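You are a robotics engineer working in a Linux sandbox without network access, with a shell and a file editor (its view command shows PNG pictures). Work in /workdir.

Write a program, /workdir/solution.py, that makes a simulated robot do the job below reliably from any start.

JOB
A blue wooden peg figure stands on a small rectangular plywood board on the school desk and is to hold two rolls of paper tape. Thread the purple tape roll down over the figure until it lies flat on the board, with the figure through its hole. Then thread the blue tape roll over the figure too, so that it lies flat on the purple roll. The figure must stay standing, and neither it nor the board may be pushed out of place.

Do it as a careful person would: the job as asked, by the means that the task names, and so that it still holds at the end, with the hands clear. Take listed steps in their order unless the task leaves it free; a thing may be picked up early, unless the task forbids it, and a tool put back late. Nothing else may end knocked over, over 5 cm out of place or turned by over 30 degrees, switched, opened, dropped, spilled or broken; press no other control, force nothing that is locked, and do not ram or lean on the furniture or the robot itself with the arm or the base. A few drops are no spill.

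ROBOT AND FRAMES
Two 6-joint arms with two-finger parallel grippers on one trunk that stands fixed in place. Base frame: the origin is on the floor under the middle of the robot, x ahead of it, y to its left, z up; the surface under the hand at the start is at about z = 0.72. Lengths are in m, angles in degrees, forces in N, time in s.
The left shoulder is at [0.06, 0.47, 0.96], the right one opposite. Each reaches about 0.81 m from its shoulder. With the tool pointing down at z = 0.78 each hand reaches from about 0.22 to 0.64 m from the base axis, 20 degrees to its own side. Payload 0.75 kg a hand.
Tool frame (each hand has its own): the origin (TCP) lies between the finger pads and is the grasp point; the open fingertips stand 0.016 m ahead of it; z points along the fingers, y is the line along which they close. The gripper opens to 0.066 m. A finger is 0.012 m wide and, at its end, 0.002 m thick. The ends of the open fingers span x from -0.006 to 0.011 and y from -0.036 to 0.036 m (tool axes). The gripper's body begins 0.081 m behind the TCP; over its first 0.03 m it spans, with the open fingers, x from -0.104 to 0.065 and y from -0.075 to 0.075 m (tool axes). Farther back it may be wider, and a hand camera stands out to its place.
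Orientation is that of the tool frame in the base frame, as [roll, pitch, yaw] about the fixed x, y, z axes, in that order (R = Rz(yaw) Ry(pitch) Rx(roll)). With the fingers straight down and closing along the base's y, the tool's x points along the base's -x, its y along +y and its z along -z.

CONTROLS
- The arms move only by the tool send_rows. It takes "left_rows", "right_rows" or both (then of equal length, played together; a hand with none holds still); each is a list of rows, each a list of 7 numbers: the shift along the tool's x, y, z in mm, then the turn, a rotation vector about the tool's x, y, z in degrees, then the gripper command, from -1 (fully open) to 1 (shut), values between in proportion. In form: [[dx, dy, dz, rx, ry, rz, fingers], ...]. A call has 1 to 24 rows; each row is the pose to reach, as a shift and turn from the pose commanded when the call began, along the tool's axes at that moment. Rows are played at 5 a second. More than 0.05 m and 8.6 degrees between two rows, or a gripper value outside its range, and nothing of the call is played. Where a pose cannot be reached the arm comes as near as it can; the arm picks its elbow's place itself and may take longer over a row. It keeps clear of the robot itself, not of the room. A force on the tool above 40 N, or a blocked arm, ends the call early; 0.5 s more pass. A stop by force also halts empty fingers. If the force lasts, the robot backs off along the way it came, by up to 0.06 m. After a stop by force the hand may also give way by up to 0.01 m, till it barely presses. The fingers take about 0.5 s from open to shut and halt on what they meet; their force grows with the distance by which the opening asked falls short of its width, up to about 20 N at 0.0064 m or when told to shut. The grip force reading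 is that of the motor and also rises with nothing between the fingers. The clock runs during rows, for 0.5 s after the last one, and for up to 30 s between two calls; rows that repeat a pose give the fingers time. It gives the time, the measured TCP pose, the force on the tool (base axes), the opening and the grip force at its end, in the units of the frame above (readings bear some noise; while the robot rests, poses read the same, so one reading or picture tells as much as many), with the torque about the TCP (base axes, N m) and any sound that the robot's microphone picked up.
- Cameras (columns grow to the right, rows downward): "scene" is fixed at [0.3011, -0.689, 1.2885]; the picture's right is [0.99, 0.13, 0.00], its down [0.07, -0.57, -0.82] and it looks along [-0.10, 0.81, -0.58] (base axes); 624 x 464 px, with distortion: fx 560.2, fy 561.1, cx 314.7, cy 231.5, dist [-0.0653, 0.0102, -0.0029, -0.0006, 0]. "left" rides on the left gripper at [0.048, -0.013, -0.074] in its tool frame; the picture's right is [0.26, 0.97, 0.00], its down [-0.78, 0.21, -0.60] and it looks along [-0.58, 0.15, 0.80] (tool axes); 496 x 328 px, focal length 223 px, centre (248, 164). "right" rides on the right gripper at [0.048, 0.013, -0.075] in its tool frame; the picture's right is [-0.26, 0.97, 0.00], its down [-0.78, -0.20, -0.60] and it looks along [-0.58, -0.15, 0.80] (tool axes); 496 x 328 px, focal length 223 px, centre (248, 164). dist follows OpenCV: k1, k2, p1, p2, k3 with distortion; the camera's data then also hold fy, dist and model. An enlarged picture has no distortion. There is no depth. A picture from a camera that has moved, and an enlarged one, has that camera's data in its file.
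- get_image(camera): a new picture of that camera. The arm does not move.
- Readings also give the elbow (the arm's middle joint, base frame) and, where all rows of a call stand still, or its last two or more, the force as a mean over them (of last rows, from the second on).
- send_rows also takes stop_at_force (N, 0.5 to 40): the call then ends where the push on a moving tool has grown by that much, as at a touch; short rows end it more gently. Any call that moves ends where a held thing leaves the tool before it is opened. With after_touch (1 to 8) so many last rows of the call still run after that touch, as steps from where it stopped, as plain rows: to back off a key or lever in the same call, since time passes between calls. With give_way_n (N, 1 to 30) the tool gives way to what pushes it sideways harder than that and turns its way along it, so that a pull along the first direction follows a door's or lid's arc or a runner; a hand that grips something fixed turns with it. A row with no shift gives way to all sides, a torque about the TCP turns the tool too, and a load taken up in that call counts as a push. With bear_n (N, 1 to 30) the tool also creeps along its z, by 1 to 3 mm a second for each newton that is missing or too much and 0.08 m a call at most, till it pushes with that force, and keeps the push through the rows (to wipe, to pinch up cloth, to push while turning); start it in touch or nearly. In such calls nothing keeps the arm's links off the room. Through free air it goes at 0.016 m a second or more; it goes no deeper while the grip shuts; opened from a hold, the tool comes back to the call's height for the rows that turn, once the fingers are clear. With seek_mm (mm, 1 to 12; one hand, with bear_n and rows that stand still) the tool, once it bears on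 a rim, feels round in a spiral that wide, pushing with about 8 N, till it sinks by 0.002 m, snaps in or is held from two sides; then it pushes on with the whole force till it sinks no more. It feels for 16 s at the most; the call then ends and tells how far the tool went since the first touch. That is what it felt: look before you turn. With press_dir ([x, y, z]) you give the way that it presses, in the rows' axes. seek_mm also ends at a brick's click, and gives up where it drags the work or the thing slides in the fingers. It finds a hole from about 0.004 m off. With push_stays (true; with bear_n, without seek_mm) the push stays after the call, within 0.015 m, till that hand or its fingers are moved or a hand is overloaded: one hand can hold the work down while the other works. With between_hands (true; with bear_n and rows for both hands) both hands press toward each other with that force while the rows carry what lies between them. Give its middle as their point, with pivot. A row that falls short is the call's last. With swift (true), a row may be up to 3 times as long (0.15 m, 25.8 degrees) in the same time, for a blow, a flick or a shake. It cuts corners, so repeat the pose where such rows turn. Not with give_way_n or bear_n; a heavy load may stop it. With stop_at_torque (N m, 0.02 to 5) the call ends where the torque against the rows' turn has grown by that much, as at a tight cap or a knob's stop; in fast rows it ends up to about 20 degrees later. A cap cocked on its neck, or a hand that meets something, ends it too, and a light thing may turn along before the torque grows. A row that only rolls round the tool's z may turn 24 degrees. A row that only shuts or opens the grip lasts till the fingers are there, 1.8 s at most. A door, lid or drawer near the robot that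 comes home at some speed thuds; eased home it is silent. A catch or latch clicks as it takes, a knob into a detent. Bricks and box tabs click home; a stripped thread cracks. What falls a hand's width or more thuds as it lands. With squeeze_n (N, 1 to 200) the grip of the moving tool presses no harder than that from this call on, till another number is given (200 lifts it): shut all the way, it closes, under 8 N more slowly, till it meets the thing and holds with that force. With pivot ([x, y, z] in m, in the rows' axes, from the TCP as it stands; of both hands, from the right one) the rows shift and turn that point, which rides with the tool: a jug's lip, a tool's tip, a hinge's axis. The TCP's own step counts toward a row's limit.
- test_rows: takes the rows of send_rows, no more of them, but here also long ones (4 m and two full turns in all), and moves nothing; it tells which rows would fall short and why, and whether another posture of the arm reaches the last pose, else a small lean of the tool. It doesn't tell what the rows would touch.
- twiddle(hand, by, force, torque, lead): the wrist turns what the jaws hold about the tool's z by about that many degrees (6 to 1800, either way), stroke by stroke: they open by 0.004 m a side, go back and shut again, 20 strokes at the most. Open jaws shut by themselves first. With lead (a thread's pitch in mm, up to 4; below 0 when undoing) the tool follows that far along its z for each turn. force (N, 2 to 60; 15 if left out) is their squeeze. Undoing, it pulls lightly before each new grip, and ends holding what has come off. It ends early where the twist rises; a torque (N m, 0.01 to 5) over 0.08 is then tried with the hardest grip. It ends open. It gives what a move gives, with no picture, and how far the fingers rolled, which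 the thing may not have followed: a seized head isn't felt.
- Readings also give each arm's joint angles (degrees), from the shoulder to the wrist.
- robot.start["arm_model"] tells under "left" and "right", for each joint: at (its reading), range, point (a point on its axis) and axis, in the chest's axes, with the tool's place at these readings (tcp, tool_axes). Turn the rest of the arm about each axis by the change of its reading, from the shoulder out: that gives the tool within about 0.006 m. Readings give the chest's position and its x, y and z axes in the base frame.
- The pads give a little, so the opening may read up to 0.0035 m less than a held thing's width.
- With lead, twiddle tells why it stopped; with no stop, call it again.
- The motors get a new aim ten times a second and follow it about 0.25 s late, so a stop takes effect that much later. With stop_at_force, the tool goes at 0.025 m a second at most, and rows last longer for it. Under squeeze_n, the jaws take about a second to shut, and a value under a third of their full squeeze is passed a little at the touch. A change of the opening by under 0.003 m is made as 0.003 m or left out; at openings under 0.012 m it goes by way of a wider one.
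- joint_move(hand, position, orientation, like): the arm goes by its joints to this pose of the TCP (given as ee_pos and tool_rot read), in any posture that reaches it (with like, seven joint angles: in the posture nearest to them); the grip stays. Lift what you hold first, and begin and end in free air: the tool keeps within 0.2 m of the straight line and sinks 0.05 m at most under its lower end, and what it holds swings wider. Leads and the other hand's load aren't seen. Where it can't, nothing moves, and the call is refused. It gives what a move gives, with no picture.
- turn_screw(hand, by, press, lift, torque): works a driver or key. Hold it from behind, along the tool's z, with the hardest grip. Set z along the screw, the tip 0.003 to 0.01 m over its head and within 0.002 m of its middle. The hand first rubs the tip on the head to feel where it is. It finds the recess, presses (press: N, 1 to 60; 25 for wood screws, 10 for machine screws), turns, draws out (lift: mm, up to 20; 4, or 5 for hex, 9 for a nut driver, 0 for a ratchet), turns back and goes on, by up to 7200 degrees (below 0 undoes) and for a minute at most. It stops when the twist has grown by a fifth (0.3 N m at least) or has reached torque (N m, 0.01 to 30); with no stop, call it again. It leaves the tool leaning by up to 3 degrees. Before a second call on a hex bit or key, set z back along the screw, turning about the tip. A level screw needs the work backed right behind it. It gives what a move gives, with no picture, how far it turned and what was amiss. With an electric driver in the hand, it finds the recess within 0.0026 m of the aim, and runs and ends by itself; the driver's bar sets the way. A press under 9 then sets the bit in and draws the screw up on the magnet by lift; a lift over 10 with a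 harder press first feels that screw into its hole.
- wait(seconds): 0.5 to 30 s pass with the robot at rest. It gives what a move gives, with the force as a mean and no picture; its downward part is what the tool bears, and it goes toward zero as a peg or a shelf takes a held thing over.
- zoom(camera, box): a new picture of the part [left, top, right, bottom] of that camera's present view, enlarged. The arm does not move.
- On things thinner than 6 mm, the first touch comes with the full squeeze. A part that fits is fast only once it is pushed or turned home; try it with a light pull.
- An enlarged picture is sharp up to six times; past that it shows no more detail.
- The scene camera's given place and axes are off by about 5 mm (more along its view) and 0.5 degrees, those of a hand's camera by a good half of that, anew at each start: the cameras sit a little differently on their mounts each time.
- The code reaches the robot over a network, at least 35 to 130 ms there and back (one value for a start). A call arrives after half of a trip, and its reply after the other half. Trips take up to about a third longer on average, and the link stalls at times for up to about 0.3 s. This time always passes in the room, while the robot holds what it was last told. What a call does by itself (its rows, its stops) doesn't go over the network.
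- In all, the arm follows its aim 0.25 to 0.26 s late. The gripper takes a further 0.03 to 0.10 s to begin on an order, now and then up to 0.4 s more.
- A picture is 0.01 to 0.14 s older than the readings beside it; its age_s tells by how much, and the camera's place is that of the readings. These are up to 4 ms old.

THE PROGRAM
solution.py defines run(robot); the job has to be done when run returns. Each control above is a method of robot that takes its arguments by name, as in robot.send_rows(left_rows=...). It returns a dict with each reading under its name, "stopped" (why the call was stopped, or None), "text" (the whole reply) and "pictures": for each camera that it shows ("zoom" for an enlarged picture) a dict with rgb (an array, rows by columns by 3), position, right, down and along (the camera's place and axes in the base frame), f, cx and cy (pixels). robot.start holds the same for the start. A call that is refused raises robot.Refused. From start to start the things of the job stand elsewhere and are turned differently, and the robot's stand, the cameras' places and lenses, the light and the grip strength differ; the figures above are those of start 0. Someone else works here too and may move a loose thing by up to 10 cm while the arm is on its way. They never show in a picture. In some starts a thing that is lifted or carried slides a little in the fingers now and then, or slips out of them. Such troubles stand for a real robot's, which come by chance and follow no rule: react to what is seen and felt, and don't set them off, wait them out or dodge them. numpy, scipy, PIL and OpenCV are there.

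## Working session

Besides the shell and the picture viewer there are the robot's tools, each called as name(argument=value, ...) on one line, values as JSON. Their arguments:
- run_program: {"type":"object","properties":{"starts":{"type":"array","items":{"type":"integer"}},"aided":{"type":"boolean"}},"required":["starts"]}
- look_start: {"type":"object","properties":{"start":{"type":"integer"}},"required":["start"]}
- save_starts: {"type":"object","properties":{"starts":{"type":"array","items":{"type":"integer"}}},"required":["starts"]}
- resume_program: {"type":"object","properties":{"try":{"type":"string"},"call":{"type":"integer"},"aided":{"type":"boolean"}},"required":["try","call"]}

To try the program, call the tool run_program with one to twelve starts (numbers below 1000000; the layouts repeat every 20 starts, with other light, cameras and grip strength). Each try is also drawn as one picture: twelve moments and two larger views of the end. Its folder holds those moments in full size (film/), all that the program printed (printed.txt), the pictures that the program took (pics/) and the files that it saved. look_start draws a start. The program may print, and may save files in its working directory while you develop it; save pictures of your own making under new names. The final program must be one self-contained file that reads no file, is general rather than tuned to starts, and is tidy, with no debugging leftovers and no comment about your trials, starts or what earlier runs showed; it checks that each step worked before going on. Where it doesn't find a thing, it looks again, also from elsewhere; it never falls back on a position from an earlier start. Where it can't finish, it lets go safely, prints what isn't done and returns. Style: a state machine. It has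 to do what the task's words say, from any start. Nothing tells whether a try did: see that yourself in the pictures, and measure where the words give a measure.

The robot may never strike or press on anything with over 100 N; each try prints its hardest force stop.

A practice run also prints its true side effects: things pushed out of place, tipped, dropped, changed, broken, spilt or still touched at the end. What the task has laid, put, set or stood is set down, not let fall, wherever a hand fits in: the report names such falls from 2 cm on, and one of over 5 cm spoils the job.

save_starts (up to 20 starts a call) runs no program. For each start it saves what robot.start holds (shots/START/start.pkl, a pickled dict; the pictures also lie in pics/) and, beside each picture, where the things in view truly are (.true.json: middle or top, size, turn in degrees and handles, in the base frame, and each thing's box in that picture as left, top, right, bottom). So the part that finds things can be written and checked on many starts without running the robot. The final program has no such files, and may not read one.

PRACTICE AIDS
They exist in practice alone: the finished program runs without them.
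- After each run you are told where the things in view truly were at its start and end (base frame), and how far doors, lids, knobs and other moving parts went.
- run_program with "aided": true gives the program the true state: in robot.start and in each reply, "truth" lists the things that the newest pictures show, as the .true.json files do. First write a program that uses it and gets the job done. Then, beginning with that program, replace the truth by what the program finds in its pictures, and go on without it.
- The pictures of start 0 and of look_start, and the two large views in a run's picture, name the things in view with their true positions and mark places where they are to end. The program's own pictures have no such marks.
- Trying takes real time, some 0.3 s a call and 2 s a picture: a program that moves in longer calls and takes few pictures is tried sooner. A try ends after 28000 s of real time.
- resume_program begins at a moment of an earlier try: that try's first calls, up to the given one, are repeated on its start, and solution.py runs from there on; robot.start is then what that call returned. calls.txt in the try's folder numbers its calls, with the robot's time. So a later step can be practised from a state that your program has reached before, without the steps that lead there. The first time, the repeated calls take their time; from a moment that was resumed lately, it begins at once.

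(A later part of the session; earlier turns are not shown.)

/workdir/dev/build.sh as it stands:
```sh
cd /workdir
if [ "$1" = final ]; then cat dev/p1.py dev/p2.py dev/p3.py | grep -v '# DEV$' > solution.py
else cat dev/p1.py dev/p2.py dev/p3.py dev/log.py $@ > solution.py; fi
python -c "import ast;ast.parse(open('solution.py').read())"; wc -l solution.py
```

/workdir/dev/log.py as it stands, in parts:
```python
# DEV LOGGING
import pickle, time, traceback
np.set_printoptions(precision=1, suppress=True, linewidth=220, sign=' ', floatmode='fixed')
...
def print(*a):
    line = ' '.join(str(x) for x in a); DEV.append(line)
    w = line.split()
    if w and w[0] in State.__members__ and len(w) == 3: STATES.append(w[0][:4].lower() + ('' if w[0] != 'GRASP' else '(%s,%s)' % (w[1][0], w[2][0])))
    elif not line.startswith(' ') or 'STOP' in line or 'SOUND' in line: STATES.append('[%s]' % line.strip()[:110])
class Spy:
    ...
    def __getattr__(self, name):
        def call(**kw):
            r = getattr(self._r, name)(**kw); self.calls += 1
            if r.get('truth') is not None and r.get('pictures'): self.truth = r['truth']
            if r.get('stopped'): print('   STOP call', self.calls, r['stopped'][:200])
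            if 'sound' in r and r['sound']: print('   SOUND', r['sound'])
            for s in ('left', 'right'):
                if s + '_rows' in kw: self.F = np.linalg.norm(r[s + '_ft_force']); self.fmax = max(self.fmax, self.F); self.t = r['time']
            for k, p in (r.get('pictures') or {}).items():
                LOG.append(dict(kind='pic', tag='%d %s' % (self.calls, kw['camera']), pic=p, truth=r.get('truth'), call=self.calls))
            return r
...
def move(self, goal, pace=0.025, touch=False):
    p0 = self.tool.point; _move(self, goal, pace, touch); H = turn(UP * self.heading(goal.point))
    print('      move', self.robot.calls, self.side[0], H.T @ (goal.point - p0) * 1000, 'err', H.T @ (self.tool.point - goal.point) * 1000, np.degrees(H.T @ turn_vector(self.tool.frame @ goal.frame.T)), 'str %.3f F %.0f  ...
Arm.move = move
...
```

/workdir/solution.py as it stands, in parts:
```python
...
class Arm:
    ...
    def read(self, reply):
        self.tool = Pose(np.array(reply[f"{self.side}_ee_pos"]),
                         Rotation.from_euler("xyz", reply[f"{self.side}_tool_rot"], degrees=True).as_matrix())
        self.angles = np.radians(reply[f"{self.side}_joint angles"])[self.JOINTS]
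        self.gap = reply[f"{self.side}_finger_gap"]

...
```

run_program(starts=[105,106,107,108,109,110,111,112,113,114])

```text
start 105: the program ran to its end; ended at 263 s after 181 calls; force stops 0; side effects: washi tipped; washi is still touched; picture: runs/019_start105/film.png
truly, at the start (base frame, m): paper tape roll middle [0.345, -0.234, 0.727], turned 81.0 degrees; plywood plaque middle [0.46, -0.06, 0.724], turned -90.0 degrees; paper tape roll middle [0.337, 0.122, 0.727], turned -82.0 degrees; wooden peg figure middle [0.46, -0.06, 0.758], turned -90.0 degrees; plywood offcut middle [0.558, 0.159, 0.729], turned -115.0 degrees; plywood offcut middle [0.581, 0.181, 0.735], turned -39.0 degrees; plywood offcut middle [0.57, 0.172, 0.723], turned -70.0 degrees; twine reel middle [0.542, -0.265, 0.736], turned -86.0 degrees; button middle [0.581, -0.198, 0.722], turned -73.0 degrees; drawing paper middle [0.595, 0.218, 0.72], its own corners [[0.447, 0.323, 0.721], [0.447, 0.113, 0.721], [0.743, 0.113, 0.72], [0.744, 0.323, 0.72]], 100% lying open; button middle [0.584, -0.166, 0.722], turned -99.0 degrees; pink paper middle [0.48, -0.43, 0.732], its own corners [[0.338, -0.333, 0.732], [0.342, -0.532, 0.732], [0.622, -0.528, 0.732], [0.618, -0.328, 0.732]], 100% lying open; button middle [0.582, -0.13, 0.722], turned -96.0 degrees; pink folder middle [0.475, -0.43, 0.726], turned -88.0 degrees; button middle [0.616, -0.198, 0.722], turned -90.0 degrees; button middle [0.618, -0.164, 0.722], turned -93.0 degrees
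truly, at the end (base frame, m): paper tape roll middle [0.459, -0.061, 0.735], turned 85.0 degrees; plywood plaque middle [0.46, -0.06, 0.724], turned -90.0 degrees; paper tape roll middle [0.33, -0.393, 0.978], turned -93.0 degrees; stapler arm middle [0.514, 0.506, 0.835], turned to -0.0 degrees (shut 0.0, open 16.0); stapler middle [0.515, 0.508, 0.803], turned -112.0 degrees; pink paper middle [0.48, -0.43, 0.732], its own corners [[0.338, -0.333, 0.732], [0.342, -0.532, 0.732], [0.622, -0.528, 0.732], [0.618, -0.328, 0.732]], 100% lying open; pink folder middle [0.475, -0.43, 0.726], turned -88.0 degrees; plywood star middle [0.438, 0.506, 0.726], turned -68.0 degrees; clear box middle [0.5, 0.508, 0.754], turned -90.0 degrees; clear box middle [0.545, 0.388, 0.754], turned -90.0 degrees; clear bead case lid middle [0.608, 0.388, 0.803], turned to -0.0 degrees (shut 0.0, open 105.0); twine reel middle [0.542, -0.265, 0.736], turned -86.0 degrees; wooden bead middle [0.57, 0.41, 0.735], turned -66.0 degrees; wooden bead middle [0.57, 0.389, 0.735], turned -102.0 degrees; wooden bead middle [0.573, 0.366, 0.735], turned -77.0 degrees; clear bead case middle [0.61, 0.388, 0.761], turned -90.0 degrees
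truly, parts that move: stapler arm turns from 0 (shut) to 16 (open) degrees: -0 at the start, -0 to -0 on the way, -0 at the end; clear bead case lid turns from 0 (shut) to 105 (open) degrees: -0 at the start, -0 to -0 on the way, -0 at the end
AIM: Blocked 
SET_ASIDE: Blocked 
SET_ASIDE: Blocked 
SET_ASIDE: Blocked 
SET_ASIDE: Blocked 
SET_ASIDE: Blocked 
SET_ASIDE: Blocked 
SET_ASIDE: Blocked 
SET_ASIDE: Blocked 
SET_ASIDE: Blocked 
SET_ASIDE: Blocked 
SET_ASIDE: Blocked 
SET_ASIDE: Blocked 
SET_ASIDE: Blocked 
SET_ASIDE: Blocked 
SET_ASIDE: Blocked 
SET_ASIDE: Blocked 
GIVE_UP: Blocked 
GIVE_UP: Blocked 
GIVE_UP: Blocked 
GIVE_UP: Blocked 
GIVE_UP: Blocked 
GIVE_UP: Blocked 
GIVE_UP: Blocked 
GIVE_UP: Blocked 
GIVE_UP: Blocked 
GIVE_UP: Blocked 
GIVE_UP: Blocked 
GIVE_UP: Blocked 
GIVE_UP: Blocked 
GIVE_UP: Blocked 
GIVE_UP: Blocked 
GIVE_UP: Blocked 
Not done: the blue roll isn't on the figure (RECOVER failed too often).

start 106: the program ran to its end; ended at 139 s after 96 calls; force stops 0; side effects: none; picture: runs/019_start106/film.png
truly, at the start (base frame, m): paper tape roll middle [0.362, -0.232, 0.727], turned 91.0 degrees; plywood plaque middle [0.46, -0.06, 0.724], turned -90.0 degrees; paper tape roll middle [0.409, 0.153, 0.727], turned -77.0 degrees; wooden peg figure middle [0.46, -0.06, 0.758], turned -90.0 degrees; plywood offcut middle [0.558, 0.159, 0.729], turned -115.0 degrees; plywood offcut middle [0.581, 0.181, 0.735], turned -39.0 degrees; plywood offcut middle [0.57, 0.172, 0.723], turned -70.0 degrees; twine reel middle [0.542, -0.265, 0.736], turned -86.0 degrees; drawing paper middle [0.595, 0.218, 0.72], its own corners [[0.447, 0.323, 0.721], [0.447, 0.113, 0.721], [0.743, 0.113, 0.72], [0.744, 0.323, 0.72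]], 100% lying open; button middle [0.581, -0.198, 0.722], turned -73.0 degrees; button middle [0.584, -0.166, 0.722], turned -99.0 degrees; button middle [0.582, -0.13, 0.722], turned -96.0 degrees; button middle [0.616, -0.198, 0.722], turned -90.0 degrees; pink paper middle [0.48, -0.43, 0.732], its own corners [[0.338, -0.333, 0.732], [0.342, -0.532, 0.732], [0.622, -0.528, 0.732], [0.618, -0.328, 0.732]], 100% lying open; button middle [0.618, -0.164, 0.722], turned -93.0 degrees; pink folder middle [0.475, -0.43, 0.726], turned -88.0 degrees
truly, at the end (base frame, m): paper tape roll middle [0.459, -0.059, 0.735], turned 110.0 degrees; plywood plaque middle [0.46, -0.06, 0.724], turned -90.0 degrees; paper tape roll middle [0.461, -0.06, 0.75], turned -111.0 degrees; pink paper middle [0.48, -0.43, 0.732], its own corners [[0.338, -0.333, 0.732], [0.342, -0.532, 0.732], [0.622, -0.528, 0.732], [0.618, -0.328, 0.732]], 100% lying open; pink folder middle [0.475, -0.43, 0.726], turned -88.0 degrees; clear box middle [0.545, 0.388, 0.754], turned -90.0 degrees; twine reel middle [0.542, -0.265, 0.736], turned -86.0 degrees; wooden bead middle [0.573, 0.366, 0.735], turned -77.0 degrees; clear bead case middle [0.61, 0.388, 0.761], turned -90.0 degrees; wooden bead middle [0.598, 0.364, 0.735], turned -85.0 degrees; wooden bead middle [0.625, 0.365, 0.735], turned -82.0 degrees; wooden bead middle [0.651, 0.365, 0.735], turned -108.0 degrees; button middle [0.581, -0.198, 0.722], turned -73.0 degrees; plywood offcut middle [0.581, 0.181, 0.735], turned -39.0 degrees; lamp arm middle [0.726, -0.556, 1.069], turned to -0.0 degrees (shut -25.0, open 15.0); drawing paper middle [0.595, 0.218, 0.72], its own corners [[0.447, 0.323, 0.721], [0.447, 0.113, 0.721], [0.743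, 0.113, 0.72], [0.744, 0.323, 0.72]], 100% lying open
truly, parts that move: stapler arm turns from 0 (shut) to 16 (open) degrees: -0 at the start, -0 to -0 on the way, -0 at the end; clear bead case lid turns from 0 (shut) to 105 (open) degrees: -0 at the start, -0 to -0 on the way, -0 at the end; lamp arm turns from -25 (shut) to 15 (open) degrees: -0 at the start, -0 to -0 on the way, -0 at the end
Done: both rolls lie flat around the standing figure.

start 107: the program ran to its end; ended at 143 s after 104 calls; force stops 0; side effects: none; picture: runs/019_start107/film.png
truly, at the start (base frame, m): paper tape roll middle [0.51, -0.227, 0.727], turned -126.0 degrees; plywood plaque middle [0.51, -0.11, 0.724], turned -90.0 degrees; paper tape roll middle [0.449, 0.076, 0.727], turned -48.0 degrees; twine reel middle [0.592, -0.315, 0.736], turned -86.0 degrees; wooden peg figure middle [0.51, -0.11, 0.758], turned -90.0 degrees; pink paper middle [0.53, -0.48, 0.732], its own corners [[0.388, -0.383, 0.732], [0.392, -0.582, 0.732], [0.672, -0.578, 0.732], [0.668, -0.378, 0.732]], 100% lying open; pink folder middle [0.525, -0.48, 0.726], turned -88.0 degrees; button middle [0.631, -0.248, 0.722], turned -73.0 degrees; button middle [0.634, -0.216, 0.722], turned -99.0 degrees; plywood offcut middle [0.608, 0.109, 0.729], turned -115.0 degrees; button middle [0.632, -0.181, 0.722], turned -96.0 degrees; button middle [0.666, -0.248, 0.722], turned -90.0 degrees; plywood offcut middle [0.631, 0.131, 0.735], turned -39.0 degrees; plywood offcut middle [0.62, 0.122, 0.723], turned -70.0 degrees; twine reel middle [0.693, -0.302, 0.736], turned -65.0 degrees; button middle [0.668, -0.214, 0.722], turned -93.0 degrees
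truly, at the end (base frame, m): paper tape roll middle [0.512, -0.11, 0.735], turned -128.0 degrees; plywood plaque middle [0.51, -0.11, 0.724], turned -90.0 degrees; paper tape roll middle [0.513, -0.111, 0.75], turned -78.0 degrees; pink paper middle [0.53, -0.48, 0.732], its own corners [[0.388, -0.383, 0.732], [0.392, -0.582, 0.732], [0.672, -0.578, 0.732], [0.668, -0.378, 0.732]], 100% lying open; pink folder middle [0.525, -0.48, 0.726], turned -88.0 degrees; clear box middle [0.595, 0.338, 0.754], turned -90.0 degrees; twine reel middle [0.592, -0.315, 0.736], turned -86.0 degrees; wooden peg figure middle [0.512, -0.11, 0.758], turned -91.0 degrees; button middle [0.631, -0.248, 0.722], turned -73.0 degrees
truly, parts that move: clear bead case lid turns from 0 (shut) to 105 (open) degrees: -0 at the start, -0 to -0 on the way, -0 at the end
Done: both rolls lie flat around the standing figure.

start 108: the program ran to its end; ended at 110 s after 74 calls; force stops 0; side effects: none; picture: runs/019_start108/film.png
truly, at the start (base frame, m): paper tape roll middle [0.384, -0.152, 0.727], turned -123.0 degrees; plywood plaque middle [0.51, -0.01, 0.724], turned -90.0 degrees; paper tape roll middle [0.438, 0.161, 0.727], turned -86.0 degrees; wooden peg figure middle [0.51, -0.01, 0.758], turned -90.0 degrees; plywood offcut middle [0.608, 0.209, 0.729], turned -115.0 degrees; plywood offcut middle [0.62, 0.222, 0.723], turned -70.0 degrees; plywood offcut middle [0.631, 0.231, 0.735], turned -39.0 degrees; twine reel middle [0.592, -0.215, 0.736], turned -86.0 degrees; drawing paper middle [0.645, 0.268, 0.72], its own corners [[0.497, 0.373, 0.721], [0.497, 0.163, 0.721], [0.794, 0.163, 0.72], [0.794, 0.373, 0.72]], 100% lying open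; pink paper middle [0.53, -0.38, 0.732], its own corners [[0.388, -0.283, 0.732], [0.392, -0.482, 0.732], [0.672, -0.478, 0.732], [0.668, -0.278, 0.732]], 100% lying open; pink folder middle [0.525, -0.38, 0.726], turned -88.0 degrees; button middle [0.632, -0.081, 0.722], turned -96.0 degrees; button middle [0.631, -0.148, 0.722], turned -73.0 degrees; button middle [0.634, -0.116, 0.722], turned -99.0 degrees; button middle [0.668, -0.083, 0.722], turned -76.0 degrees; clear box middle [0.595, 0.438, 0.754], turned -90.0 degrees
truly, at the end (base frame, m): paper tape roll middle [0.512, -0.007, 0.735], turned -76.0 degrees; plywood plaque middle [0.51, -0.01, 0.724], turned -90.0 degrees; paper tape roll middle [0.513, -0.01, 0.75], turned -137.0 degrees; pink paper middle [0.53, -0.38, 0.732], its own corners [[0.388, -0.283, 0.732], [0.392, -0.482, 0.732], [0.672, -0.478, 0.732], [0.668, -0.278, 0.732]], 100% lying open; pink folder middle [0.525, -0.38, 0.726], turned -88.0 degrees; twine reel middle [0.592, -0.215, 0.736], turned -86.0 degrees; plywood offcut middle [0.608, 0.209, 0.729], turned -115.0 degrees; plywood offcut middle [0.631, 0.231, 0.735], turned -39.0 degrees; plywood offcut middle [0.62, 0.222, 0.723], turned -70.0 degrees; drawing paper middle [0.645, 0.268, 0.72], its own corners [[0.497, 0.373, 0.721], [0.497, 0.163, 0.721], [0.794, 0.163, 0.72], [0.794, 0.373, 0.72]], 100% lying open
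truly, parts that move: clear bead case lid turns from 0 (shut) to 105 (open) degrees: -0 at the start, -0 to -0 on the way, -0 at the end; stool seat turns from 0 (shut) to 3600 (open) degrees: -0 at the start, -0 to -0 on the way, -0 at the end
Done: both rolls lie flat around the standing figure.

start 109: the program ran to its end; ended at 93 s after 71 calls; force stops 0; side effects: none; picture: runs/019_start109/film.png
truly, at the start (base frame, m): paper tape roll middle [0.394, -0.222, 0.727], turned 5.0 degrees; plywood plaque middle [0.46, -0.06, 0.724], turned -90.0 degrees; paper tape roll middle [0.36, 0.101, 0.727], turned 133.0 degrees; wooden peg figure middle [0.46, -0.06, 0.758], turned -90.0 degrees; twine reel middle [0.542, -0.265, 0.736], turned -86.0 degrees; plywood offcut middle [0.558, 0.159, 0.729], turned -115.0 degrees; pink paper middle [0.48, -0.43, 0.732], its own corners [[0.338, -0.333, 0.732], [0.342, -0.532, 0.732], [0.622, -0.528, 0.732], [0.618, -0.328, 0.732]], 100% lying open; plywood offcut middle [0.581, 0.181, 0.735], turned -39.0 degrees; plywood offcut middle [0.57, 0.172, 0.723], turned -70.0 degrees; pink folder middle [0.475, -0.43, 0.726], turned -88.0 degrees; button middle [0.581, -0.198, 0.722], turned -73.0 degrees; button middle [0.584, -0.166, 0.722], turned -99.0 degrees; lamp shade middle [0.728, -0.205, 1.164], turned to 0.0 degrees (shut -50.0, open 50.0); button middle [0.582, -0.13, 0.722], turned -96.0 degrees; drawing paper middle [0.595, 0.218, 0.72], its own corners [[0.447, 0.323, 0.721], [0.447, 0.113, 0.721], [0.743, 0.113, 0.72], [0.744, 0.323, 0.72]], 100% lying open; button middle [0.616, -0.198, 0.722], turned -90.0 degrees
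truly, at the end (base frame, m): paper tape roll middle [0.46, -0.06, 0.735], turned 20.0 degrees; plywood plaque middle [0.46, -0.06, 0.724], turned -90.0 degrees; paper tape roll middle [0.462, -0.059, 0.75], turned 115.0 degrees; stapler arm middle [0.514, 0.506, 0.835], turned to -0.0 degrees (shut 0.0, open 16.0); stapler middle [0.515, 0.508, 0.803], turned -112.0 degrees; pink paper middle [0.48, -0.43, 0.732], its own corners [[0.338, -0.333, 0.732], [0.342, -0.532, 0.732], [0.622, -0.528, 0.732], [0.618, -0.328, 0.732]], 100% lying open; plywood star middle [0.438, 0.506, 0.726], turned -68.0 degrees; pink folder middle [0.475, -0.43, 0.726], turned -88.0 degrees; clear box middle [0.5, 0.508, 0.754], turned -90.0 degrees; clear box middle [0.545, 0.388, 0.754], turned -90.0 degrees; clear bead case lid middle [0.608, 0.388, 0.803], turned to -0.0 degrees (shut 0.0, open 105.0); wooden bead middle [0.57, 0.41, 0.735], turned -66.0 degrees; wooden bead middle [0.57, 0.389, 0.735], turned -102.0 degrees; wooden bead middle [0.573, 0.366, 0.735], turned -77.0 degrees; twine reel middle [0.542, -0.265, 0.736], turned -86.0 degrees; clear bead case middle [0.61, 0.388, 0.761], turned -90.0 degrees
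truly, parts that move: lamp shade turns from -50 (shut) to 50 (open) degrees: 0 at the start, 0 to 0 on the way, 0 at the end; stapler arm turns from 0 (shut) to 16 (open) degrees: -0 at the start, -0 to -0 on the way, -0 at the end; clear bead case lid turns from 0 (shut) to 105 (open) degrees: -0 at the start, -0 to -0 on the way, -0 at the end
Done: both rolls lie flat around the standing figure.

start 110: the program ran to its end; ended at 115 s after 79 calls; force stops 0; side effects: none; picture: runs/019_start110/film.png
truly, at the start (base frame, m): paper tape roll middle [0.471, -0.202, 0.727], turned 44.0 degrees; plywood plaque middle [0.46, -0.01, 0.724], turned -90.0 degrees; paper tape roll middle [0.345, 0.08, 0.727], turned 134.0 degrees; wooden peg figure middle [0.46, -0.01, 0.758], turned -90.0 degrees; twine reel middle [0.542, -0.215, 0.736], turned -86.0 degrees; pink paper middle [0.48, -0.38, 0.732], its own corners [[0.338, -0.282, 0.732], [0.342, -0.482, 0.732], [0.622, -0.478, 0.732], [0.618, -0.278, 0.732]], 100% lying open; pink folder middle [0.475, -0.38, 0.726], turned -88.0 degrees; button middle [0.581, -0.147, 0.722], turned -72.0 degrees; twine reel middle [0.643, -0.202, 0.736], turned -65.0 degrees; button middle [0.584, -0.116, 0.722], turned -99.0 degrees; button middle [0.616, -0.147, 0.722], turned -90.0 degrees; plywood offcut middle [0.558, 0.209, 0.729], turned -115.0 degrees; button middle [0.582, -0.08, 0.722], turned -96.0 degrees; button middle [0.618, -0.114, 0.722], turned -93.0 degrees; lamp shade middle [0.728, -0.155, 1.164], turned to 0.0 degrees (shut -50.0, open 50.0); plywood offcut middle [0.57, 0.222, 0.723], turned -70.0 degrees
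truly, at the end (base frame, m): paper tape roll middle [0.461, -0.01, 0.735], turned 60.0 degrees; plywood plaque middle [0.46, -0.01, 0.724], turned -90.0 degrees; paper tape roll middle [0.46, -0.01, 0.75], turned 108.0 degrees; pink paper middle [0.48, -0.38, 0.732], its own corners [[0.338, -0.282, 0.732], [0.342, -0.482, 0.732], [0.622, -0.478, 0.732], [0.618, -0.278, 0.732]], 100% lying open; pink folder middle [0.475, -0.38, 0.726], turned -88.0 degrees; clear box middle [0.545, 0.438, 0.754], turned -90.0 degrees; twine reel middle [0.542, -0.215, 0.736], turned -86.0 degrees; plywood offcut middle [0.581, 0.231, 0.735], turned -39.0 degrees; plywood offcut middle [0.558, 0.209, 0.729], turned -115.0 degrees; plywood offcut middle [0.57, 0.222, 0.723], turned -70.0 degrees; drawing paper middle [0.595, 0.268, 0.72], its own corners [[0.447, 0.373, 0.721], [0.446, 0.163, 0.721], [0.743, 0.163, 0.72], [0.743, 0.373, 0.72]], 100% lying open; lamp arm middle [0.726, -0.506, 1.069], turned to -0.0 degrees (shut -25.0, open 15.0)
truly, parts that move: lamp shade turns from -50 (shut) to 50 (open) degrees: 0 at the start, 0 to 0 on the way, 0 at the end; clear bead case lid turns from 0 (shut) to 105 (open) degrees: -0 at the start, -0 to -0 on the way, -0 at the end; lamp arm turns from -25 (shut) to 15 (open) degrees: -0 at the start, -0 to -0 on the way, -0 at the end
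Done: both rolls lie flat around the standing figure.

start 111: the program ran to its end; ended at 136 s after 93 calls; force stops 0; side effects: none; picture: runs/019_start111/film.png
truly, at the start (base frame, m): paper tape roll middle [0.442, -0.119, 0.727], turned -178.0 degrees; plywood plaque middle [0.51, -0.01, 0.724], turned -90.0 degrees; paper tape roll middle [0.424, 0.085, 0.727], turned -90.0 degrees; wooden peg figure middle [0.51, -0.01, 0.758], turned -90.0 degrees; plywood offcut middle [0.608, 0.209, 0.729], turned -115.0 degrees; plywood offcut middle [0.631, 0.231, 0.735], turned -39.0 degrees; plywood offcut middle [0.62, 0.222, 0.723], turned -70.0 degrees; twine reel middle [0.592, -0.215, 0.736], turned -86.0 degrees; pink paper middle [0.53, -0.38, 0.732], its own corners [[0.388, -0.283, 0.732], [0.392, -0.482, 0.732], [0.672, -0.478, 0.732], [0.668, -0.278, 0.732]], 100% lying open; pink folder middle [0.525, -0.38, 0.726], turned -88.0 degrees; drawing paper middle [0.645, 0.268, 0.72], its own corners [[0.497, 0.373, 0.721], [0.497, 0.163, 0.721], [0.794, 0.163, 0.72], [0.794, 0.373, 0.72]], 100% lying open; button middle [0.631, -0.148, 0.722], turned -73.0 degrees; button middle [0.634, -0.116, 0.722], turned -99.0 degrees; button middle [0.632, -0.081, 0.722], turned -96.0 degrees; button middle [0.666, -0.148, 0.722], turned -90.0 degrees; clear box middle [0.595, 0.438, 0.754], turned -90.0 degrees
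truly, at the end (base frame, m): paper tape roll middle [0.511, -0.009, 0.735], turned -158.0 degrees; plywood plaque middle [0.51, -0.01, 0.724], turned -90.0 degrees; paper tape roll middle [0.511, -0.008, 0.75], turned -85.0 degrees; pink paper middle [0.53, -0.38, 0.732], its own corners [[0.388, -0.283, 0.732], [0.392, -0.482, 0.732], [0.672, -0.478, 0.732], [0.668, -0.278, 0.732]], 100% lying open; pink folder middle [0.525, -0.38, 0.726], turned -88.0 degrees; twine reel middle [0.592, -0.215, 0.736], turned -86.0 degrees; plywood offcut middle [0.608, 0.209, 0.729], turned -115.0 degrees; plywood offcut middle [0.631, 0.231, 0.735], turned -39.0 degrees; plywood offcut middle [0.62, 0.222, 0.723], turned -70.0 degrees
truly, parts that move: clear bead case lid turns from 0 (shut) to 105 (open) degrees: -0 at the start, -0 to -0 on the way, -0 at the end; stapler arm turns from 0 (shut) to 16 (open) degrees: -0 at the start, -0 to -0 on the way, -0 at the end
Done: both rolls lie flat around the standing figure.

start 112: the program ran to its end; ended at 112 s after 81 calls; force stops 0; side effects: none; picture: runs/019_start112/film.png
truly, at the start (base frame, m): paper tape roll middle [0.453, -0.199, 0.727], turned 134.0 degrees; plywood plaque middle [0.46, -0.01, 0.724], turned -90.0 degrees; paper tape roll middle [0.366, 0.115, 0.727], turned 29.0 degrees; wooden peg figure middle [0.46, -0.01, 0.758], turned -90.0 degrees; twine reel middle [0.542, -0.215, 0.736], turned -86.0 degrees; pink paper middle [0.48, -0.38, 0.732], its own corners [[0.338, -0.283, 0.732], [0.342, -0.482, 0.732], [0.622, -0.478, 0.732], [0.618, -0.278, 0.732]], 100% lying open; pink folder middle [0.475, -0.38, 0.726], turned -88.0 degrees; lamp shade middle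 [0.728, -0.155, 1.164], turned to 0.0 degrees (shut -50.0, open 50.0); plywood offcut middle [0.558, 0.209, 0.729], turned -115.0 degrees; button middle [0.581, -0.148, 0.722], turned -73.0 degrees; button middle [0.584, -0.116, 0.722], turned -99.0 degrees; plywood offcut middle [0.581, 0.231, 0.735], turned -39.0 degrees; plywood offcut middle [0.57, 0.222, 0.723], turned -70.0 degrees; button middle [0.582, -0.08, 0.722], turned -96.0 degrees; button middle [0.616, -0.148, 0.722], turned -90.0 degrees; twine reel middle [0.643, -0.202, 0.736], turned -65.0 degrees
truly, at the end (base frame, m): paper tape roll middle [0.46, -0.01, 0.735], turned 159.0 degrees; plywood plaque middle [0.46, -0.01, 0.724], turned -90.0 degrees; paper tape roll middle [0.459, -0.011, 0.75], turned 58.0 degrees; stapler arm middle [0.514, 0.556, 0.835], turned to -0.0 degrees (shut 0.0, open 16.0); pink paper middle [0.48, -0.38, 0.732], its own corners [[0.338, -0.283, 0.732], [0.342, -0.482, 0.732], [0.622, -0.478, 0.732], [0.618, -0.278, 0.732]], 100% lying open; pink folder middle [0.475, -0.38, 0.726], turned -88.0 degrees; stapler middle [0.515, 0.558, 0.803], turned -112.0 degrees; plywood star middle [0.438, 0.556, 0.726], turned -68.0 degrees; clear box middle [0.545, 0.438, 0.754], turned -90.0 degrees; clear bead case lid middle [0.608, 0.438, 0.803], turned to -0.0 degrees (shut 0.0, open 105.0); clear box middle [0.5, 0.558, 0.754], turned -90.0 degrees; wooden bead middle [0.57, 0.439, 0.735], turned -102.0 degrees; wooden bead middle [0.573, 0.416, 0.735], turned -77.0 degrees; wooden bead middle [0.57, 0.46, 0.735], turned -66.0 degrees; clear bead case middle [0.61, 0.438, 0.761], turned -90.0 degrees; wooden bead middle [0.598, 0.414, 0.735], turned -85.0 degrees
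truly, parts that move: lamp shade turns from -50 (shut) to 50 (open) degrees: 0 at the start, 0 to 0 on the way, 0 at the end; stapler arm turns from 0 (shut) to 16 (open) degrees: -0 at the start, -0 to -0 on the way, -0 at the end; clear bead case lid turns from 0 (shut) to 105 (open) degrees: -0 at the start, -0 to -0 on the way, -0 at the end
Done: both rolls lie flat around the standing figure.

start 113: the program ran to its end; ended at 93 s after 73 calls; force stops 0; side effects: none; picture: runs/019_start113/film.png
truly, at the start (base frame, m): paper tape roll middle [0.352, -0.267, 0.727], turned 177.0 degrees; plywood plaque middle [0.46, -0.06, 0.724], turned -90.0 degrees; paper tape roll middle [0.343, -0.02, 0.727], turned -8.0 degrees; wooden peg figure middle [0.46, -0.06, 0.758], turned -90.0 degrees; twine reel middle [0.542, -0.265, 0.736], turned -86.0 degrees; pink paper middle [0.48, -0.43, 0.732], its own corners [[0.338, -0.333, 0.732], [0.342, -0.532, 0.732], [0.622, -0.528, 0.732], [0.618, -0.328, 0.732]], 100% lying open; pink folder middle [0.475, -0.43, 0.726], turned -88.0 degrees; button middle [0.581, -0.198, 0.722], turned -73.0 degrees; button middle [0.584, -0.166, 0.722], turned -99.0 degrees; button middle [0.582, -0.13, 0.722], turned -96.0 degrees; button middle [0.616, -0.198, 0.722], turned -90.0 degrees; twine reel middle [0.643, -0.252, 0.736], turned -65.0 degrees; plywood offcut middle [0.558, 0.159, 0.729], turned -115.0 degrees
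truly, at the end (base frame, m): paper tape roll middle [0.46, -0.059, 0.735], turned -173.0 degrees; plywood plaque middle [0.46, -0.06, 0.724], turned -90.0 degrees; paper tape roll middle [0.46, -0.06, 0.75], turned 24.0 degrees; pink paper middle [0.48, -0.43, 0.732], its own corners [[0.338, -0.333, 0.732], [0.342, -0.532, 0.732], [0.622, -0.528, 0.732], [0.618, -0.328, 0.732]], 100% lying open; plywood star middle [0.438, 0.506, 0.726], turned -68.0 degrees; pink folder middle [0.475, -0.43, 0.726], turned -88.0 degrees; clear box middle [0.5, 0.508, 0.754], turned -90.0 degrees; clear box middle [0.545, 0.388, 0.754], turned -90.0 degrees; clear bead case lid middle [0.608, 0.388, 0.803], turned to -0.0 degrees (shut 0.0, open 105.0); twine reel middle [0.542, -0.265, 0.736], turned -86.0 degrees; clear bead case middle [0.61, 0.388, 0.761], turned -90.0 degrees; plywood offcut middle [0.581, 0.181, 0.735], turned -39.0 degrees; lamp arm middle [0.726, -0.556, 1.069], turned to -0.0 degrees (shut -25.0, open 15.0); drawing paper middle [0.595, 0.218, 0.72], its own corners [[0.447, 0.323, 0.721], [0.447, 0.113, 0.721], [0.743, 0.113, 0.72], [0.744, 0.323, 0.72]], 100% lying open; button middle [0.581, -0.198, 0.722], turned -73.0 degrees; plywood offcut middle [0.558, 0.159, 0.729], turned -115.0 degrees
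truly, parts that move: clear bead case lid turns from 0 (shut) to 105 (open) degrees: -0 at the start, -0 to -0 on the way, -0 at the end; stapler arm turns from 0 (shut) to 16 (open) degrees: -0 at the start, -0 to -0 on the way, -0 at the end; lamp arm turns from -25 (shut) to 15 (open) degrees: -0 at the start, -0 to -0 on the way, -0 at the end
Done: both rolls lie flat around the standing figure.

start 114: the program ran to its end; ended at 98 s after 74 calls; force stops 0; side effects: none; picture: runs/019_start114/film.png
truly, at the start (base frame, m): paper tape roll middle [0.35, -0.122, 0.727], turned 150.0 degrees; plywood plaque middle [0.46, -0.01, 0.724], turned -90.0 degrees; paper tape roll middle [0.386, 0.114, 0.727], turned 74.0 degrees; twine reel middle [0.542, -0.215, 0.736], turned -86.0 degrees; wooden peg figure middle [0.46, -0.01, 0.758], turned -90.0 degrees; pink paper middle [0.48, -0.38, 0.732], its own corners [[0.338, -0.283, 0.732], [0.342, -0.482, 0.732], [0.622, -0.478, 0.732], [0.618, -0.278, 0.732]], 100% lying open; button middle [0.581, -0.148, 0.722], turned -73.0 degrees; pink folder middle [0.475, -0.38, 0.726], turned -88.0 degrees; button middle [0.584, -0.116, 0.722], turned -99.0 degrees; button middle [0.582, -0.08, 0.722], turned -96.0 degrees; button middle [0.616, -0.148, 0.722], turned -90.0 degrees; twine reel middle [0.643, -0.202, 0.736], turned -65.0 degrees; button middle [0.618, -0.114, 0.722], turned -93.0 degrees; button middle [0.618, -0.083, 0.722], turned -76.0 degrees; plywood offcut middle [0.558, 0.209, 0.729], turned -115.0 degrees; plywood offcut middle [0.581, 0.231, 0.735], turned -39.0 degrees
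truly, at the end (base frame, m): paper tape roll middle [0.46, -0.009, 0.735], turned 163.0 degrees; plywood plaque middle [0.46, -0.01, 0.724], turned -90.0 degrees; paper tape roll middle [0.461, -0.01, 0.75], turned 66.0 degrees; stapler arm middle [0.514, 0.556, 0.835], turned to -0.0 degrees (shut 0.0, open 16.0); pink paper middle [0.48, -0.38, 0.732], its own corners [[0.338, -0.283, 0.732], [0.342, -0.482, 0.732], [0.622, -0.478, 0.732], [0.618, -0.278, 0.732]], 100% lying open; pink folder middle [0.475, -0.38, 0.726], turned -88.0 degrees; stapler middle [0.515, 0.558, 0.803], turned -112.0 degrees; plywood star middle [0.438, 0.556, 0.726], turned -68.0 degrees; clear box middle [0.545, 0.438, 0.754], turned -90.0 degrees; clear bead case lid middle [0.608, 0.438, 0.803], turned to -0.0 degrees (shut 0.0, open 105.0); clear box middle [0.5, 0.558, 0.754], turned -90.0 degrees; wooden bead middle [0.573, 0.416, 0.735], turned -77.0 degrees; wooden bead middle [0.57, 0.439, 0.735], turned -102.0 degrees; wooden bead middle [0.57, 0.46, 0.735], turned -66.0 degrees; clear bead case middle [0.61, 0.438, 0.761], turned -90.0 degrees; wooden bead middle [0.598, 0.414, 0.735], turned -85.0 degrees
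truly, parts that move: stapler arm turns from 0 (shut) to 16 (open) degrees: -0 at the start, -0 to -0 on the way, -0 at the end; clear bead case lid turns from 0 (shut) to 105 (open) degrees: -0 at the start, -0 to -0 on the way, -0 at the end
Done: both rolls lie flat around the standing figure.
```

View /workdir/runs/019_start105/film.png

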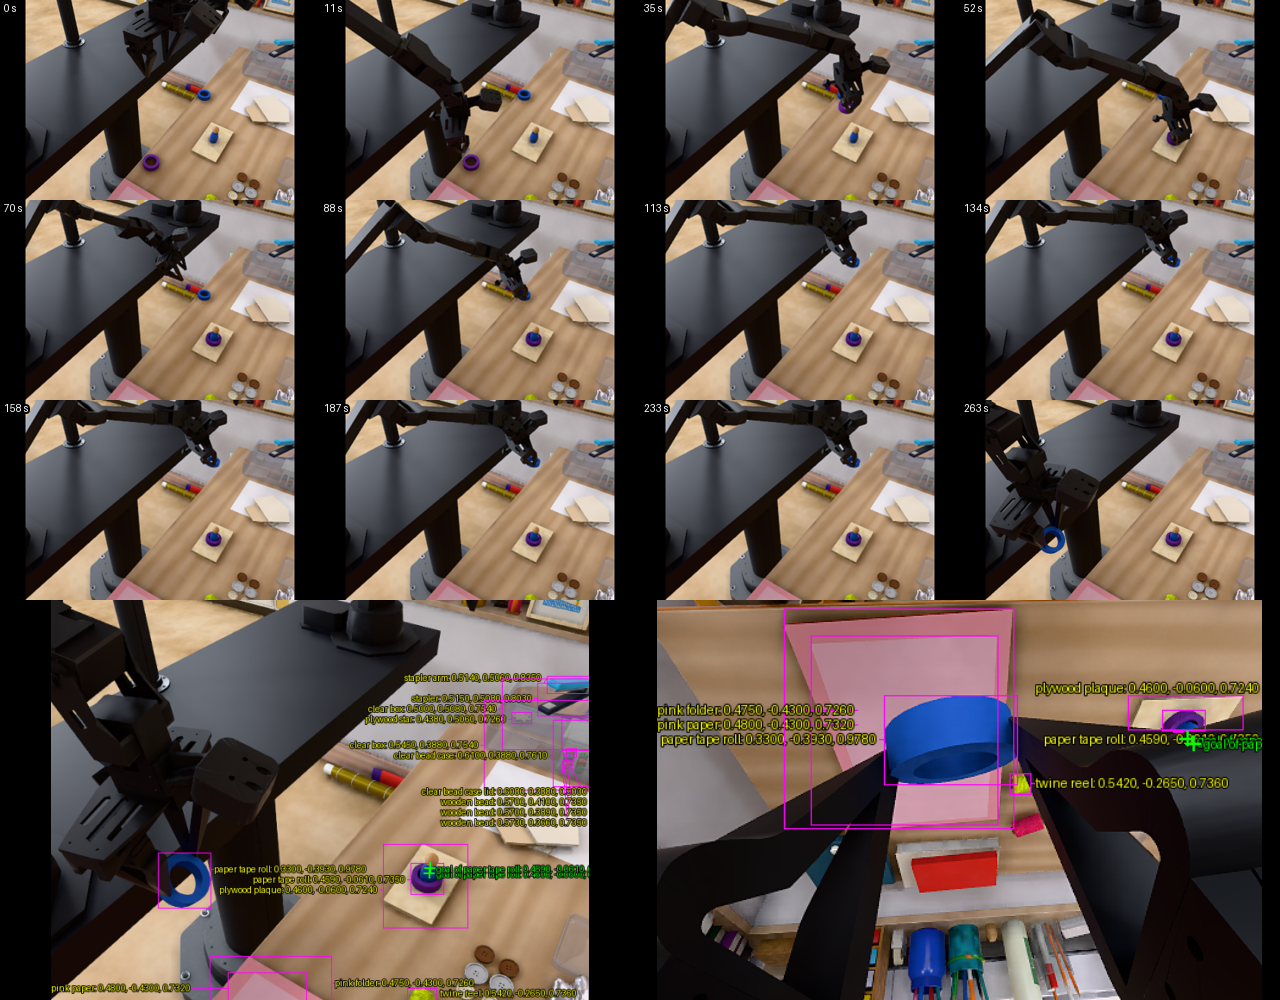

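```bash
cd /workdir && sed -n 44,80p runs/019_start105/calls.txt | cut -c1-200 | tr '\n' ';'; ls runs/019_start105/pics | tail -12
```

```text
44 53.7 s send_rows;45 53.8 s zoom;46 55.7 s send_rows;47 57.9 s send_rows;48 59.8 s send_rows;49 61.4 s send_rows;50 61.4 s get_image;51 64.4 s send_rows;52 64.7 s get_image;53 68.5 s send_rows;54 68.6 s get_image;55 70.3 s send_rows;56 70.3 s get_image;57 71.4 s send_rows;58 71.5 s get_image;59 72.5 s send_rows;60 72.6 s get_image;61 73.8 s send_rows;62 73.9 s get_image;63 75.0 s send_rows;64 75.0 s get_image;65 76.1 s send_rows;66 76.2 s get_image;67 77.8 s send_rows;68 81.4 s send_rows;69 81.5 s get_image;70 83.7 s send_rows;71 83.7 s get_image;72 86.2 s send_rows;73 86.3 s get_image;74 88.1 s send_rows;75 88.2 s get_image;76 89.8 s send_rows;77 89.9 s get_image;78 91.4 s send_rows;79 94.0 s send_rows;80 97.2 s send_rows;079_right.json
079_right.png
083_right.json
083_right.png
085_right.json
085_right.png
087_right.json
087_right.png
090_right.json
090_right.png
092_right.json
092_right.png
```

```bash
cd /workdir && cp solution.py dev/final_v1.py && python - <<'E'
s=open('dev/log.py').read()
s=s.replace("""            if 'sound' in r""","""            if name == 'send_rows':
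                w = [x for x in r['text'].split('\\n') if not re.match(r'(time|left_|right_|chest)', x)]
                if any('reach' in x or 'short' in x or 'near' in x for x in w): print('   text', self.calls, ' | '.join(w)[:400])
                self.J = {s: r[s + '_joint angles'] for s in ('left', 'right')}
            if 'sound' in r""").replace("import pickle, time, traceback","import pickle, time, traceback, re")
s=s.replace("self.robot.F, self.gap * 1000))","self.robot.F, self.gap * 1000), 'J', np.round(np.degrees(self.angles)).astype(int).tolist())")
open('dev/log.py','w').write(s)
E
sh dev/build.sh
```

```text
1230 solution.py
```

run_program(starts=[105], aided=true)

```text
start 105: the program ran to its end; ended at 169 s after 122 calls; force stops 0; side effects: none; picture: runs/020_start105/film.png
truly, at the start (base frame, m): paper tape roll middle [0.345, -0.234, 0.727], turned 81.0 degrees; plywood plaque middle [0.46, -0.06, 0.724], turned -90.0 degrees; paper tape roll middle [0.337, 0.122, 0.727], turned -82.0 degrees; wooden peg figure middle [0.46, -0.06, 0.758], turned -90.0 degrees; plywood offcut middle [0.558, 0.159, 0.729], turned -115.0 degrees; plywood offcut middle [0.581, 0.181, 0.735], turned -39.0 degrees; plywood offcut middle [0.57, 0.172, 0.723], turned -70.0 degrees; twine reel middle [0.542, -0.265, 0.736], turned -86.0 degrees; button middle [0.581, -0.198, 0.722], turned -73.0 degrees; drawing paper middle [0.595, 0.218, 0.72], its own corners [[0.447, 0.323, 0.721], [0.447, 0.113, 0.721], [0.743, 0.113, 0.72], [0.744, 0.323, 0.72]], 100% lying open; button middle [0.584, -0.166, 0.722], turned -99.0 degrees; pink paper middle [0.48, -0.43, 0.732], its own corners [[0.338, -0.333, 0.732], [0.342, -0.532, 0.732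], [0.622, -0.528, 0.732], [0.618, -0.328, 0.732]], 100% lying open; button middle [0.582, -0.13, 0.722], turned -96.0 degrees; pink folder middle [0.475, -0.43, 0.726], turned -88.0 degrees; button middle [0.616, -0.198, 0.722], turned -90.0 degrees; button middle [0.618, -0.164, 0.722], turned -93.0 degrees
truly, at the end (base frame, m): paper tape roll middle [0.459, -0.061, 0.735], turned 67.0 degrees; plywood plaque middle [0.46, -0.06, 0.724], turned -90.0 degrees; paper tape roll middle [0.459, -0.06, 0.75], turned -118.0 degrees; stapler arm middle [0.514, 0.506, 0.835], turned to -0.0 degrees (shut 0.0, open 16.0); stapler middle [0.515, 0.508, 0.803], turned -112.0 degrees; pink paper middle [0.48, -0.43, 0.732], its own corners [[0.338, -0.333, 0.732], [0.342, -0.532, 0.732], [0.622, -0.528, 0.732], [0.618, -0.328, 0.732]], 100% lying open; pink folder middle [0.475, -0.43, 0.726], turned -88.0 degrees; plywood star middle [0.438, 0.506, 0.726], turned -68.0 degrees; clear box middle [0.5, 0.508, 0.754], turned -90.0 degrees; clear box middle [0.545, 0.388, 0.754], turned -90.0 degrees; clear bead case lid middle [0.608, 0.388, 0.803], turned to -0.0 degrees (shut 0.0, open 105.0); wooden bead middle [0.57, 0.41, 0.735], turned -66.0 degrees; wooden bead middle [0.57, 0.389, 0.735], turned -102.0 degrees; twine reel middle [0.542, -0.265, 0.736], turned -86.0 degrees; wooden bead middle [0.573, 0.366, 0.735], turned -77.0 degrees; clear bead case middle [0.61, 0.388, 0.761], turned -90.0 degrees
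truly, parts that move: stapler arm turns from 0 (shut) to 16 (open) degrees: -0 at the start, -0 to -0 on the way, -0 at the end; clear bead case lid turns from 0 (shut) to 105 (open) degrees: -0 at the start, -0 to -0 on the way, -0 at the end
surv choo appr gras(p,r) aim thre rele insp choo appr gras(b,r) appr gras(b,r) appr choo appr gras(b,l) set_ choo appr gras(b,r) aim thre rele insp park [Done: both rolls lie flat around the standing figure.] [calls 122 time 168.8 cpu 12 Fmax 27]
```

```bash
cd /workdir && sed -n '/^INSPECT purple/,/^SET_ASIDE/p' runs/020_start105/dev.txt | cut -c1-250; paste <(cut -d' ' -f1,2,4 runs/019_start105/calls.txt | sed -n '1,90p') <(cut -d' ' -f2,4 runs/020_start105/calls.txt| sed -n '1,90p') | awk '$3!=$5' | head -3
```

```text
INSPECT purple right
      move 39 r [  0.0   0.0  23.1] err [-0.1  0.7 -2.1] [ 0.1  0.1 -0.2] str 0.556 F 8 gap 65.5 J [46, 49, 55, -1, 69, 2]
      move 40 r [-53.8  -1.0  -2.9] err [ 0.2  1.6  3.3] [-0.1 -0.0 -0.0] str 0.492 F 22 gap 65.5 J [46, 35, 80, 0, 54, 0]
   partsup [0.9, 0.92, 0.91] [200, 120, 150]
   shows glossy blue True 0.94 113 0.85 [-0.7  0.3  1.3] 0.7
   shows purple False 0.91 136 0.88 [-0.2  0.3  0.9] 1.0
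   parts {('glossy blue', True): array([ 0.5,  1.0,  0.0]), ('purple', False): array([-0.3,  1.2,  7.5])}
CHOOSE_HAND blue right
APPROACH blue right
      move 42 r [  43.2  164.9   11.7] err [-0.7 -1.2  0.9] [-0.4 -0.2 -0.1] str 0.450 F 19 gap 65.5 J [64, 29, 94, -1, 29, 1]
   costs 0/32:0.86 15/34:0.94 -15/34:0.82 30/40:1.06 -30/40:0.73 45/44:1.19 -45/44:0.63 60/44:3.90 -60/44:3.33 75/44:7.63 -75/44:7.25 90/44:11.27 -90/44:11.27
GRASP blue right
      move 44 r [ 47.6  79.8 -17.6] err [-2.0 -0.6 -4.2] [ 0.0  0.8  0.0] str 0.511 F 19 gap 65.5 J [85, 45, 76, -53, 52, 96]
   grasp 0.1 miss [-93.7 -42.0  87.8] axis [-1.5  0.2] z 8.3 shift [-3.8  0.9 -0.8]
   text 46 right hand out of reach, approached as far as the arm can: row 5 (row 5: the arm would meet the robot's body; short by 0.01 m and 0.0 degrees) | right joints allow a turn about the tool's z of: [40.0, 0.0]
      move 46 r [ 43.7 -38.1 -44.1] err [-25.9  28.6  34.7] [ 1.2  0.5  0.6] str 0.543 F 20 gap 65.5 J [83, 48, 72, -53, 51, 94]
   grasp 0.045 miss [-77.7 -27.8  78.3] axis [-1.4  0.3] z 8.4 shift [-3.7  1.1 -0.8]
   text 48 right hand out of reach, approached as far as the arm can: row 2 (row 2: the arm would meet the robot's body; short by 0.004 m and 0.0 degrees) | right joints allow a turn about the tool's z of: [40.0, 0.0]
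      move 48 r [ 43.9 -47.2 -60.9] err [-40.9  46.5  60.8] [ 1.2  0.4  0.9] str 0.555 F 21 gap 65.5 J [83, 48, 71, -53, 50, 94]
   grasp 0.018 miss [-76.1 -25.1  78.5] axis [-1.5  0.2] z 8.2 shift [-3.8  1.1 -0.8]
   text 50 right hand out of reach, approached as far as the arm can: row 2 (row 2: the arm would meet the robot's body; short by 0.004 m and 0.0 degrees) | right joints allow a turn about the tool's z of: [40.0, 0.0]
      move 50 r [ 54.1 -58.8 -78.6] err [-53.0  58.0  78.0] [ 2.0  0.4  0.7] str 0.565 F 22 gap 65.5 J [83, 48, 71, -52, 50, 93]
   grasp 0.0 miss [-75.2 -24.4  77.7] axis [-1.5  0.3] z 8.2 shift [-3.7  1.1 -0.8]
   text 52 right hand out of reach, approached as far as the arm can: row 2 (row 2: the arm would meet the robot's body; short by 0.003 m and 0.0 degrees) | right joints allow a turn about the tool's z of: [40.0, 0.0]
      move 52 r [ 53.0 -58.0 -78.0] err [-50.4  57.7  77.2] [ 2.6  0.4  1.0] str 0.565 F 22 gap 65.5 J [82, 49, 70, -51, 49, 92]
   grasp 0.0 miss [-74.3 -21.6  77.1] axis [-1.5  0.3] z 8.0 shift [-3.8  1.1 -1.0]
   text 54 right hand out of reach, approached as far as the arm can: row 2 (row 2: the arm would meet the robot's body; short by 0.004 m and 0.0 degrees) | right joints allow a turn about the tool's z of: [50.0, 0.0]
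      move 54 r [ 50.2 -58.1 -77.4] err [-47.7  58.2  77.0] [ 3.0  0.0  1.5] str 0.565 F 14 gap 65.5 J [82, 49, 70, -51, 49, 92]
   grasp 0.0 miss [-73.2 -19.2  76.5] axis [-1.5  0.3] z 8.2 shift [-3.8  1.1 -0.8]
   text 56 right hand out of reach, approached as far as the arm can: row 2 (row 2: the arm would meet the robot's body; short by 0.004 m and 0.0 degrees) | right joints allow a turn about the tool's z of: [50.0, -20.0]
      move 56 r [ 47.7 -58.0 -76.8] err [-44.9  58.1  75.8] [ 3.8 -0.1  1.7] str 0.565 F 12 gap 65.5 J [82, 49, 70, -51, 48, 92]
   grasp 0.0 miss [-72.5 -16.3  75.7] axis [-1.5  0.3] z 7.9 shift [-3.8  1.1 -0.8]
APPROACH blue right
      move 58 r [  0.0   0.0  23.2] err [  0.5  -1.3 -10.7] [ 0.5  1.1 -0.3] str 0.528 F 11 gap 65.5 J [82, 48, 68, -48, 50, 88]
      move 59 r [-64.1 -73.6  20.7] err [-2.6 -3.4 -4.2] [ 0.3  0.4 -0.7] str 0.450 F 18 gap 65.5 J [64, 29, 94, 0, 29, 0]
   costs 0/32:0.84 15/34:0.93 -15/34:0.79 30/40:1.05 -30/40:1.01 45/44:1.17 -45/44:0.94 60/44:3.87 -60/44:3.63 75/44:7.59 -75/44:7.24 90/44:11.25 -90/44:11.25
GRASP blue right
      move 61 r [ 43.8  31.4 -11.6] err [-1.6 -1.4 -5.1] [ 0.0  0.6 -0.2] str 0.478 F 16 gap 65.5 J [71, 37, 86, -25, 28, 40]
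   grasp 0.1 miss [-44.2 -55.9  91.5] axis [-1.4  0.6] z 3.5 shift [-3.7  1.1 -1.0]
      move 63 r [ 39.6  -7.9 -46.8] err [ 0.2 -1.6 -2.2] [-0.0  0.2 -0.2] str 0.516 F 20 gap 65.5 J [70, 49, 74, -27, 28, 40]
APPROACH blue right
      move 65 r [  0.0   0.0  59.9] err [-0.7 -1.3 -3.1] [-0.1  0.4 -0.2] str 0.516 F 9 gap 65.5 J [70, 43, 73, -22, 34, 35]
      move 66 r [-77.5 -19.2  13.1] err [-1.6  0.2 -0.2] [ 0.1 -0.1 -0.1] str 0.450 F 18 gap 65.5 J [64, 29, 94, 0, 29, 0]
CHOOSE_HAND blue right
      move 68 r [ -71.8 -413.3  145.2] err [-2.3  0.6  3.2] [ 0.0 -1.1  0.1] str 0.259 F 9 gap 65.5 J [15, -19, 121, 0, 71, 0]
APPROACH blue left
      move 69 l [ 148.4 -131.2 -146.0] err [-1.6  0.0 -5.3] [ 0.5  1.1 -0.3] str 0.359 F 13 gap 66.1 J [43, 14, 115, -1, 42, 0]
   costs 0/10:0.19 15/10:0.21 -15/10:0.22 30/10:0.24 -30/10:0.27 45/10:0.26 -45/10:0.34 60/10:0.36 -60/10:0.40 75/10:0.43 -75/10:0.46 90/10:0.49 -90/10:0.49
GRASP blue left
      move 71 l [ 37.7   4.3 -16.6] err [-0.2 -2.8 -1.2] [-0.3  0.1 -0.0] str 0.395 F 14 gap 66.1 J [42, 21, 108, 0, 41, 0]
   grasp 0.1 miss [-13.7  10.9  96.6] axis [ 1.6  0.1] z -4.4 shift [ 3.5 -4.5 -4.9]
      move 73 l [ 10.7   2.3 -51.5] err [ 1.3  0.1  1.4] [ 0.1  0.1 -0.3] str 0.410 F 15 gap 66.1 J [42, 30, 106, 2, 36, -2]
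   grasp 0.045 miss [-4.8  4.7 45.2] axis [ 1.6 -0.0] z -2.9 shift [ 3.4 -4.6 -4.8]
      move 75 l [  3.9   0.2 -27.1] err [ 0.9 -1.1  0.8] [-0.1 -0.4  0.1] str 0.415 F 8 gap 66.1 J [42, 34, 105, 2, 32, -2]
   grasp 0.018 miss [-2.8  0.6 18.5] axis [ 1.8 -0.2] z -2.6 shift [ 3.4 -4.6 -4.8]
      move 77 l [  2.6   1.3 -18.5] err [-0.1 -0.4 -0.2] [ 0.2  0.2  0.2] str 0.418 F 14 gap 66.1 J [42, 37, 104, 2, 31, -2]
   grasp 0.0 miss [-0.8 -0.3 -0.7] axis [ 1.8 -0.1] z -2.1 shift [ 3.4 -4.6 -4.8]
      move 80 l [   0.0    0.0  108.1] err [-1.3 -0.5 -2.3] [ 0.1  0.1 -0.3] str 0.420 F 10 gap 46.3 J [42, 23, 102, 2, 46, -1]
SET_ASIDE blue left
10 16.9 send_rows	14.9 get_image
11 17.0 get_image	16.6 send_rows
12 18.9 send_rows	16.6 get_image
```

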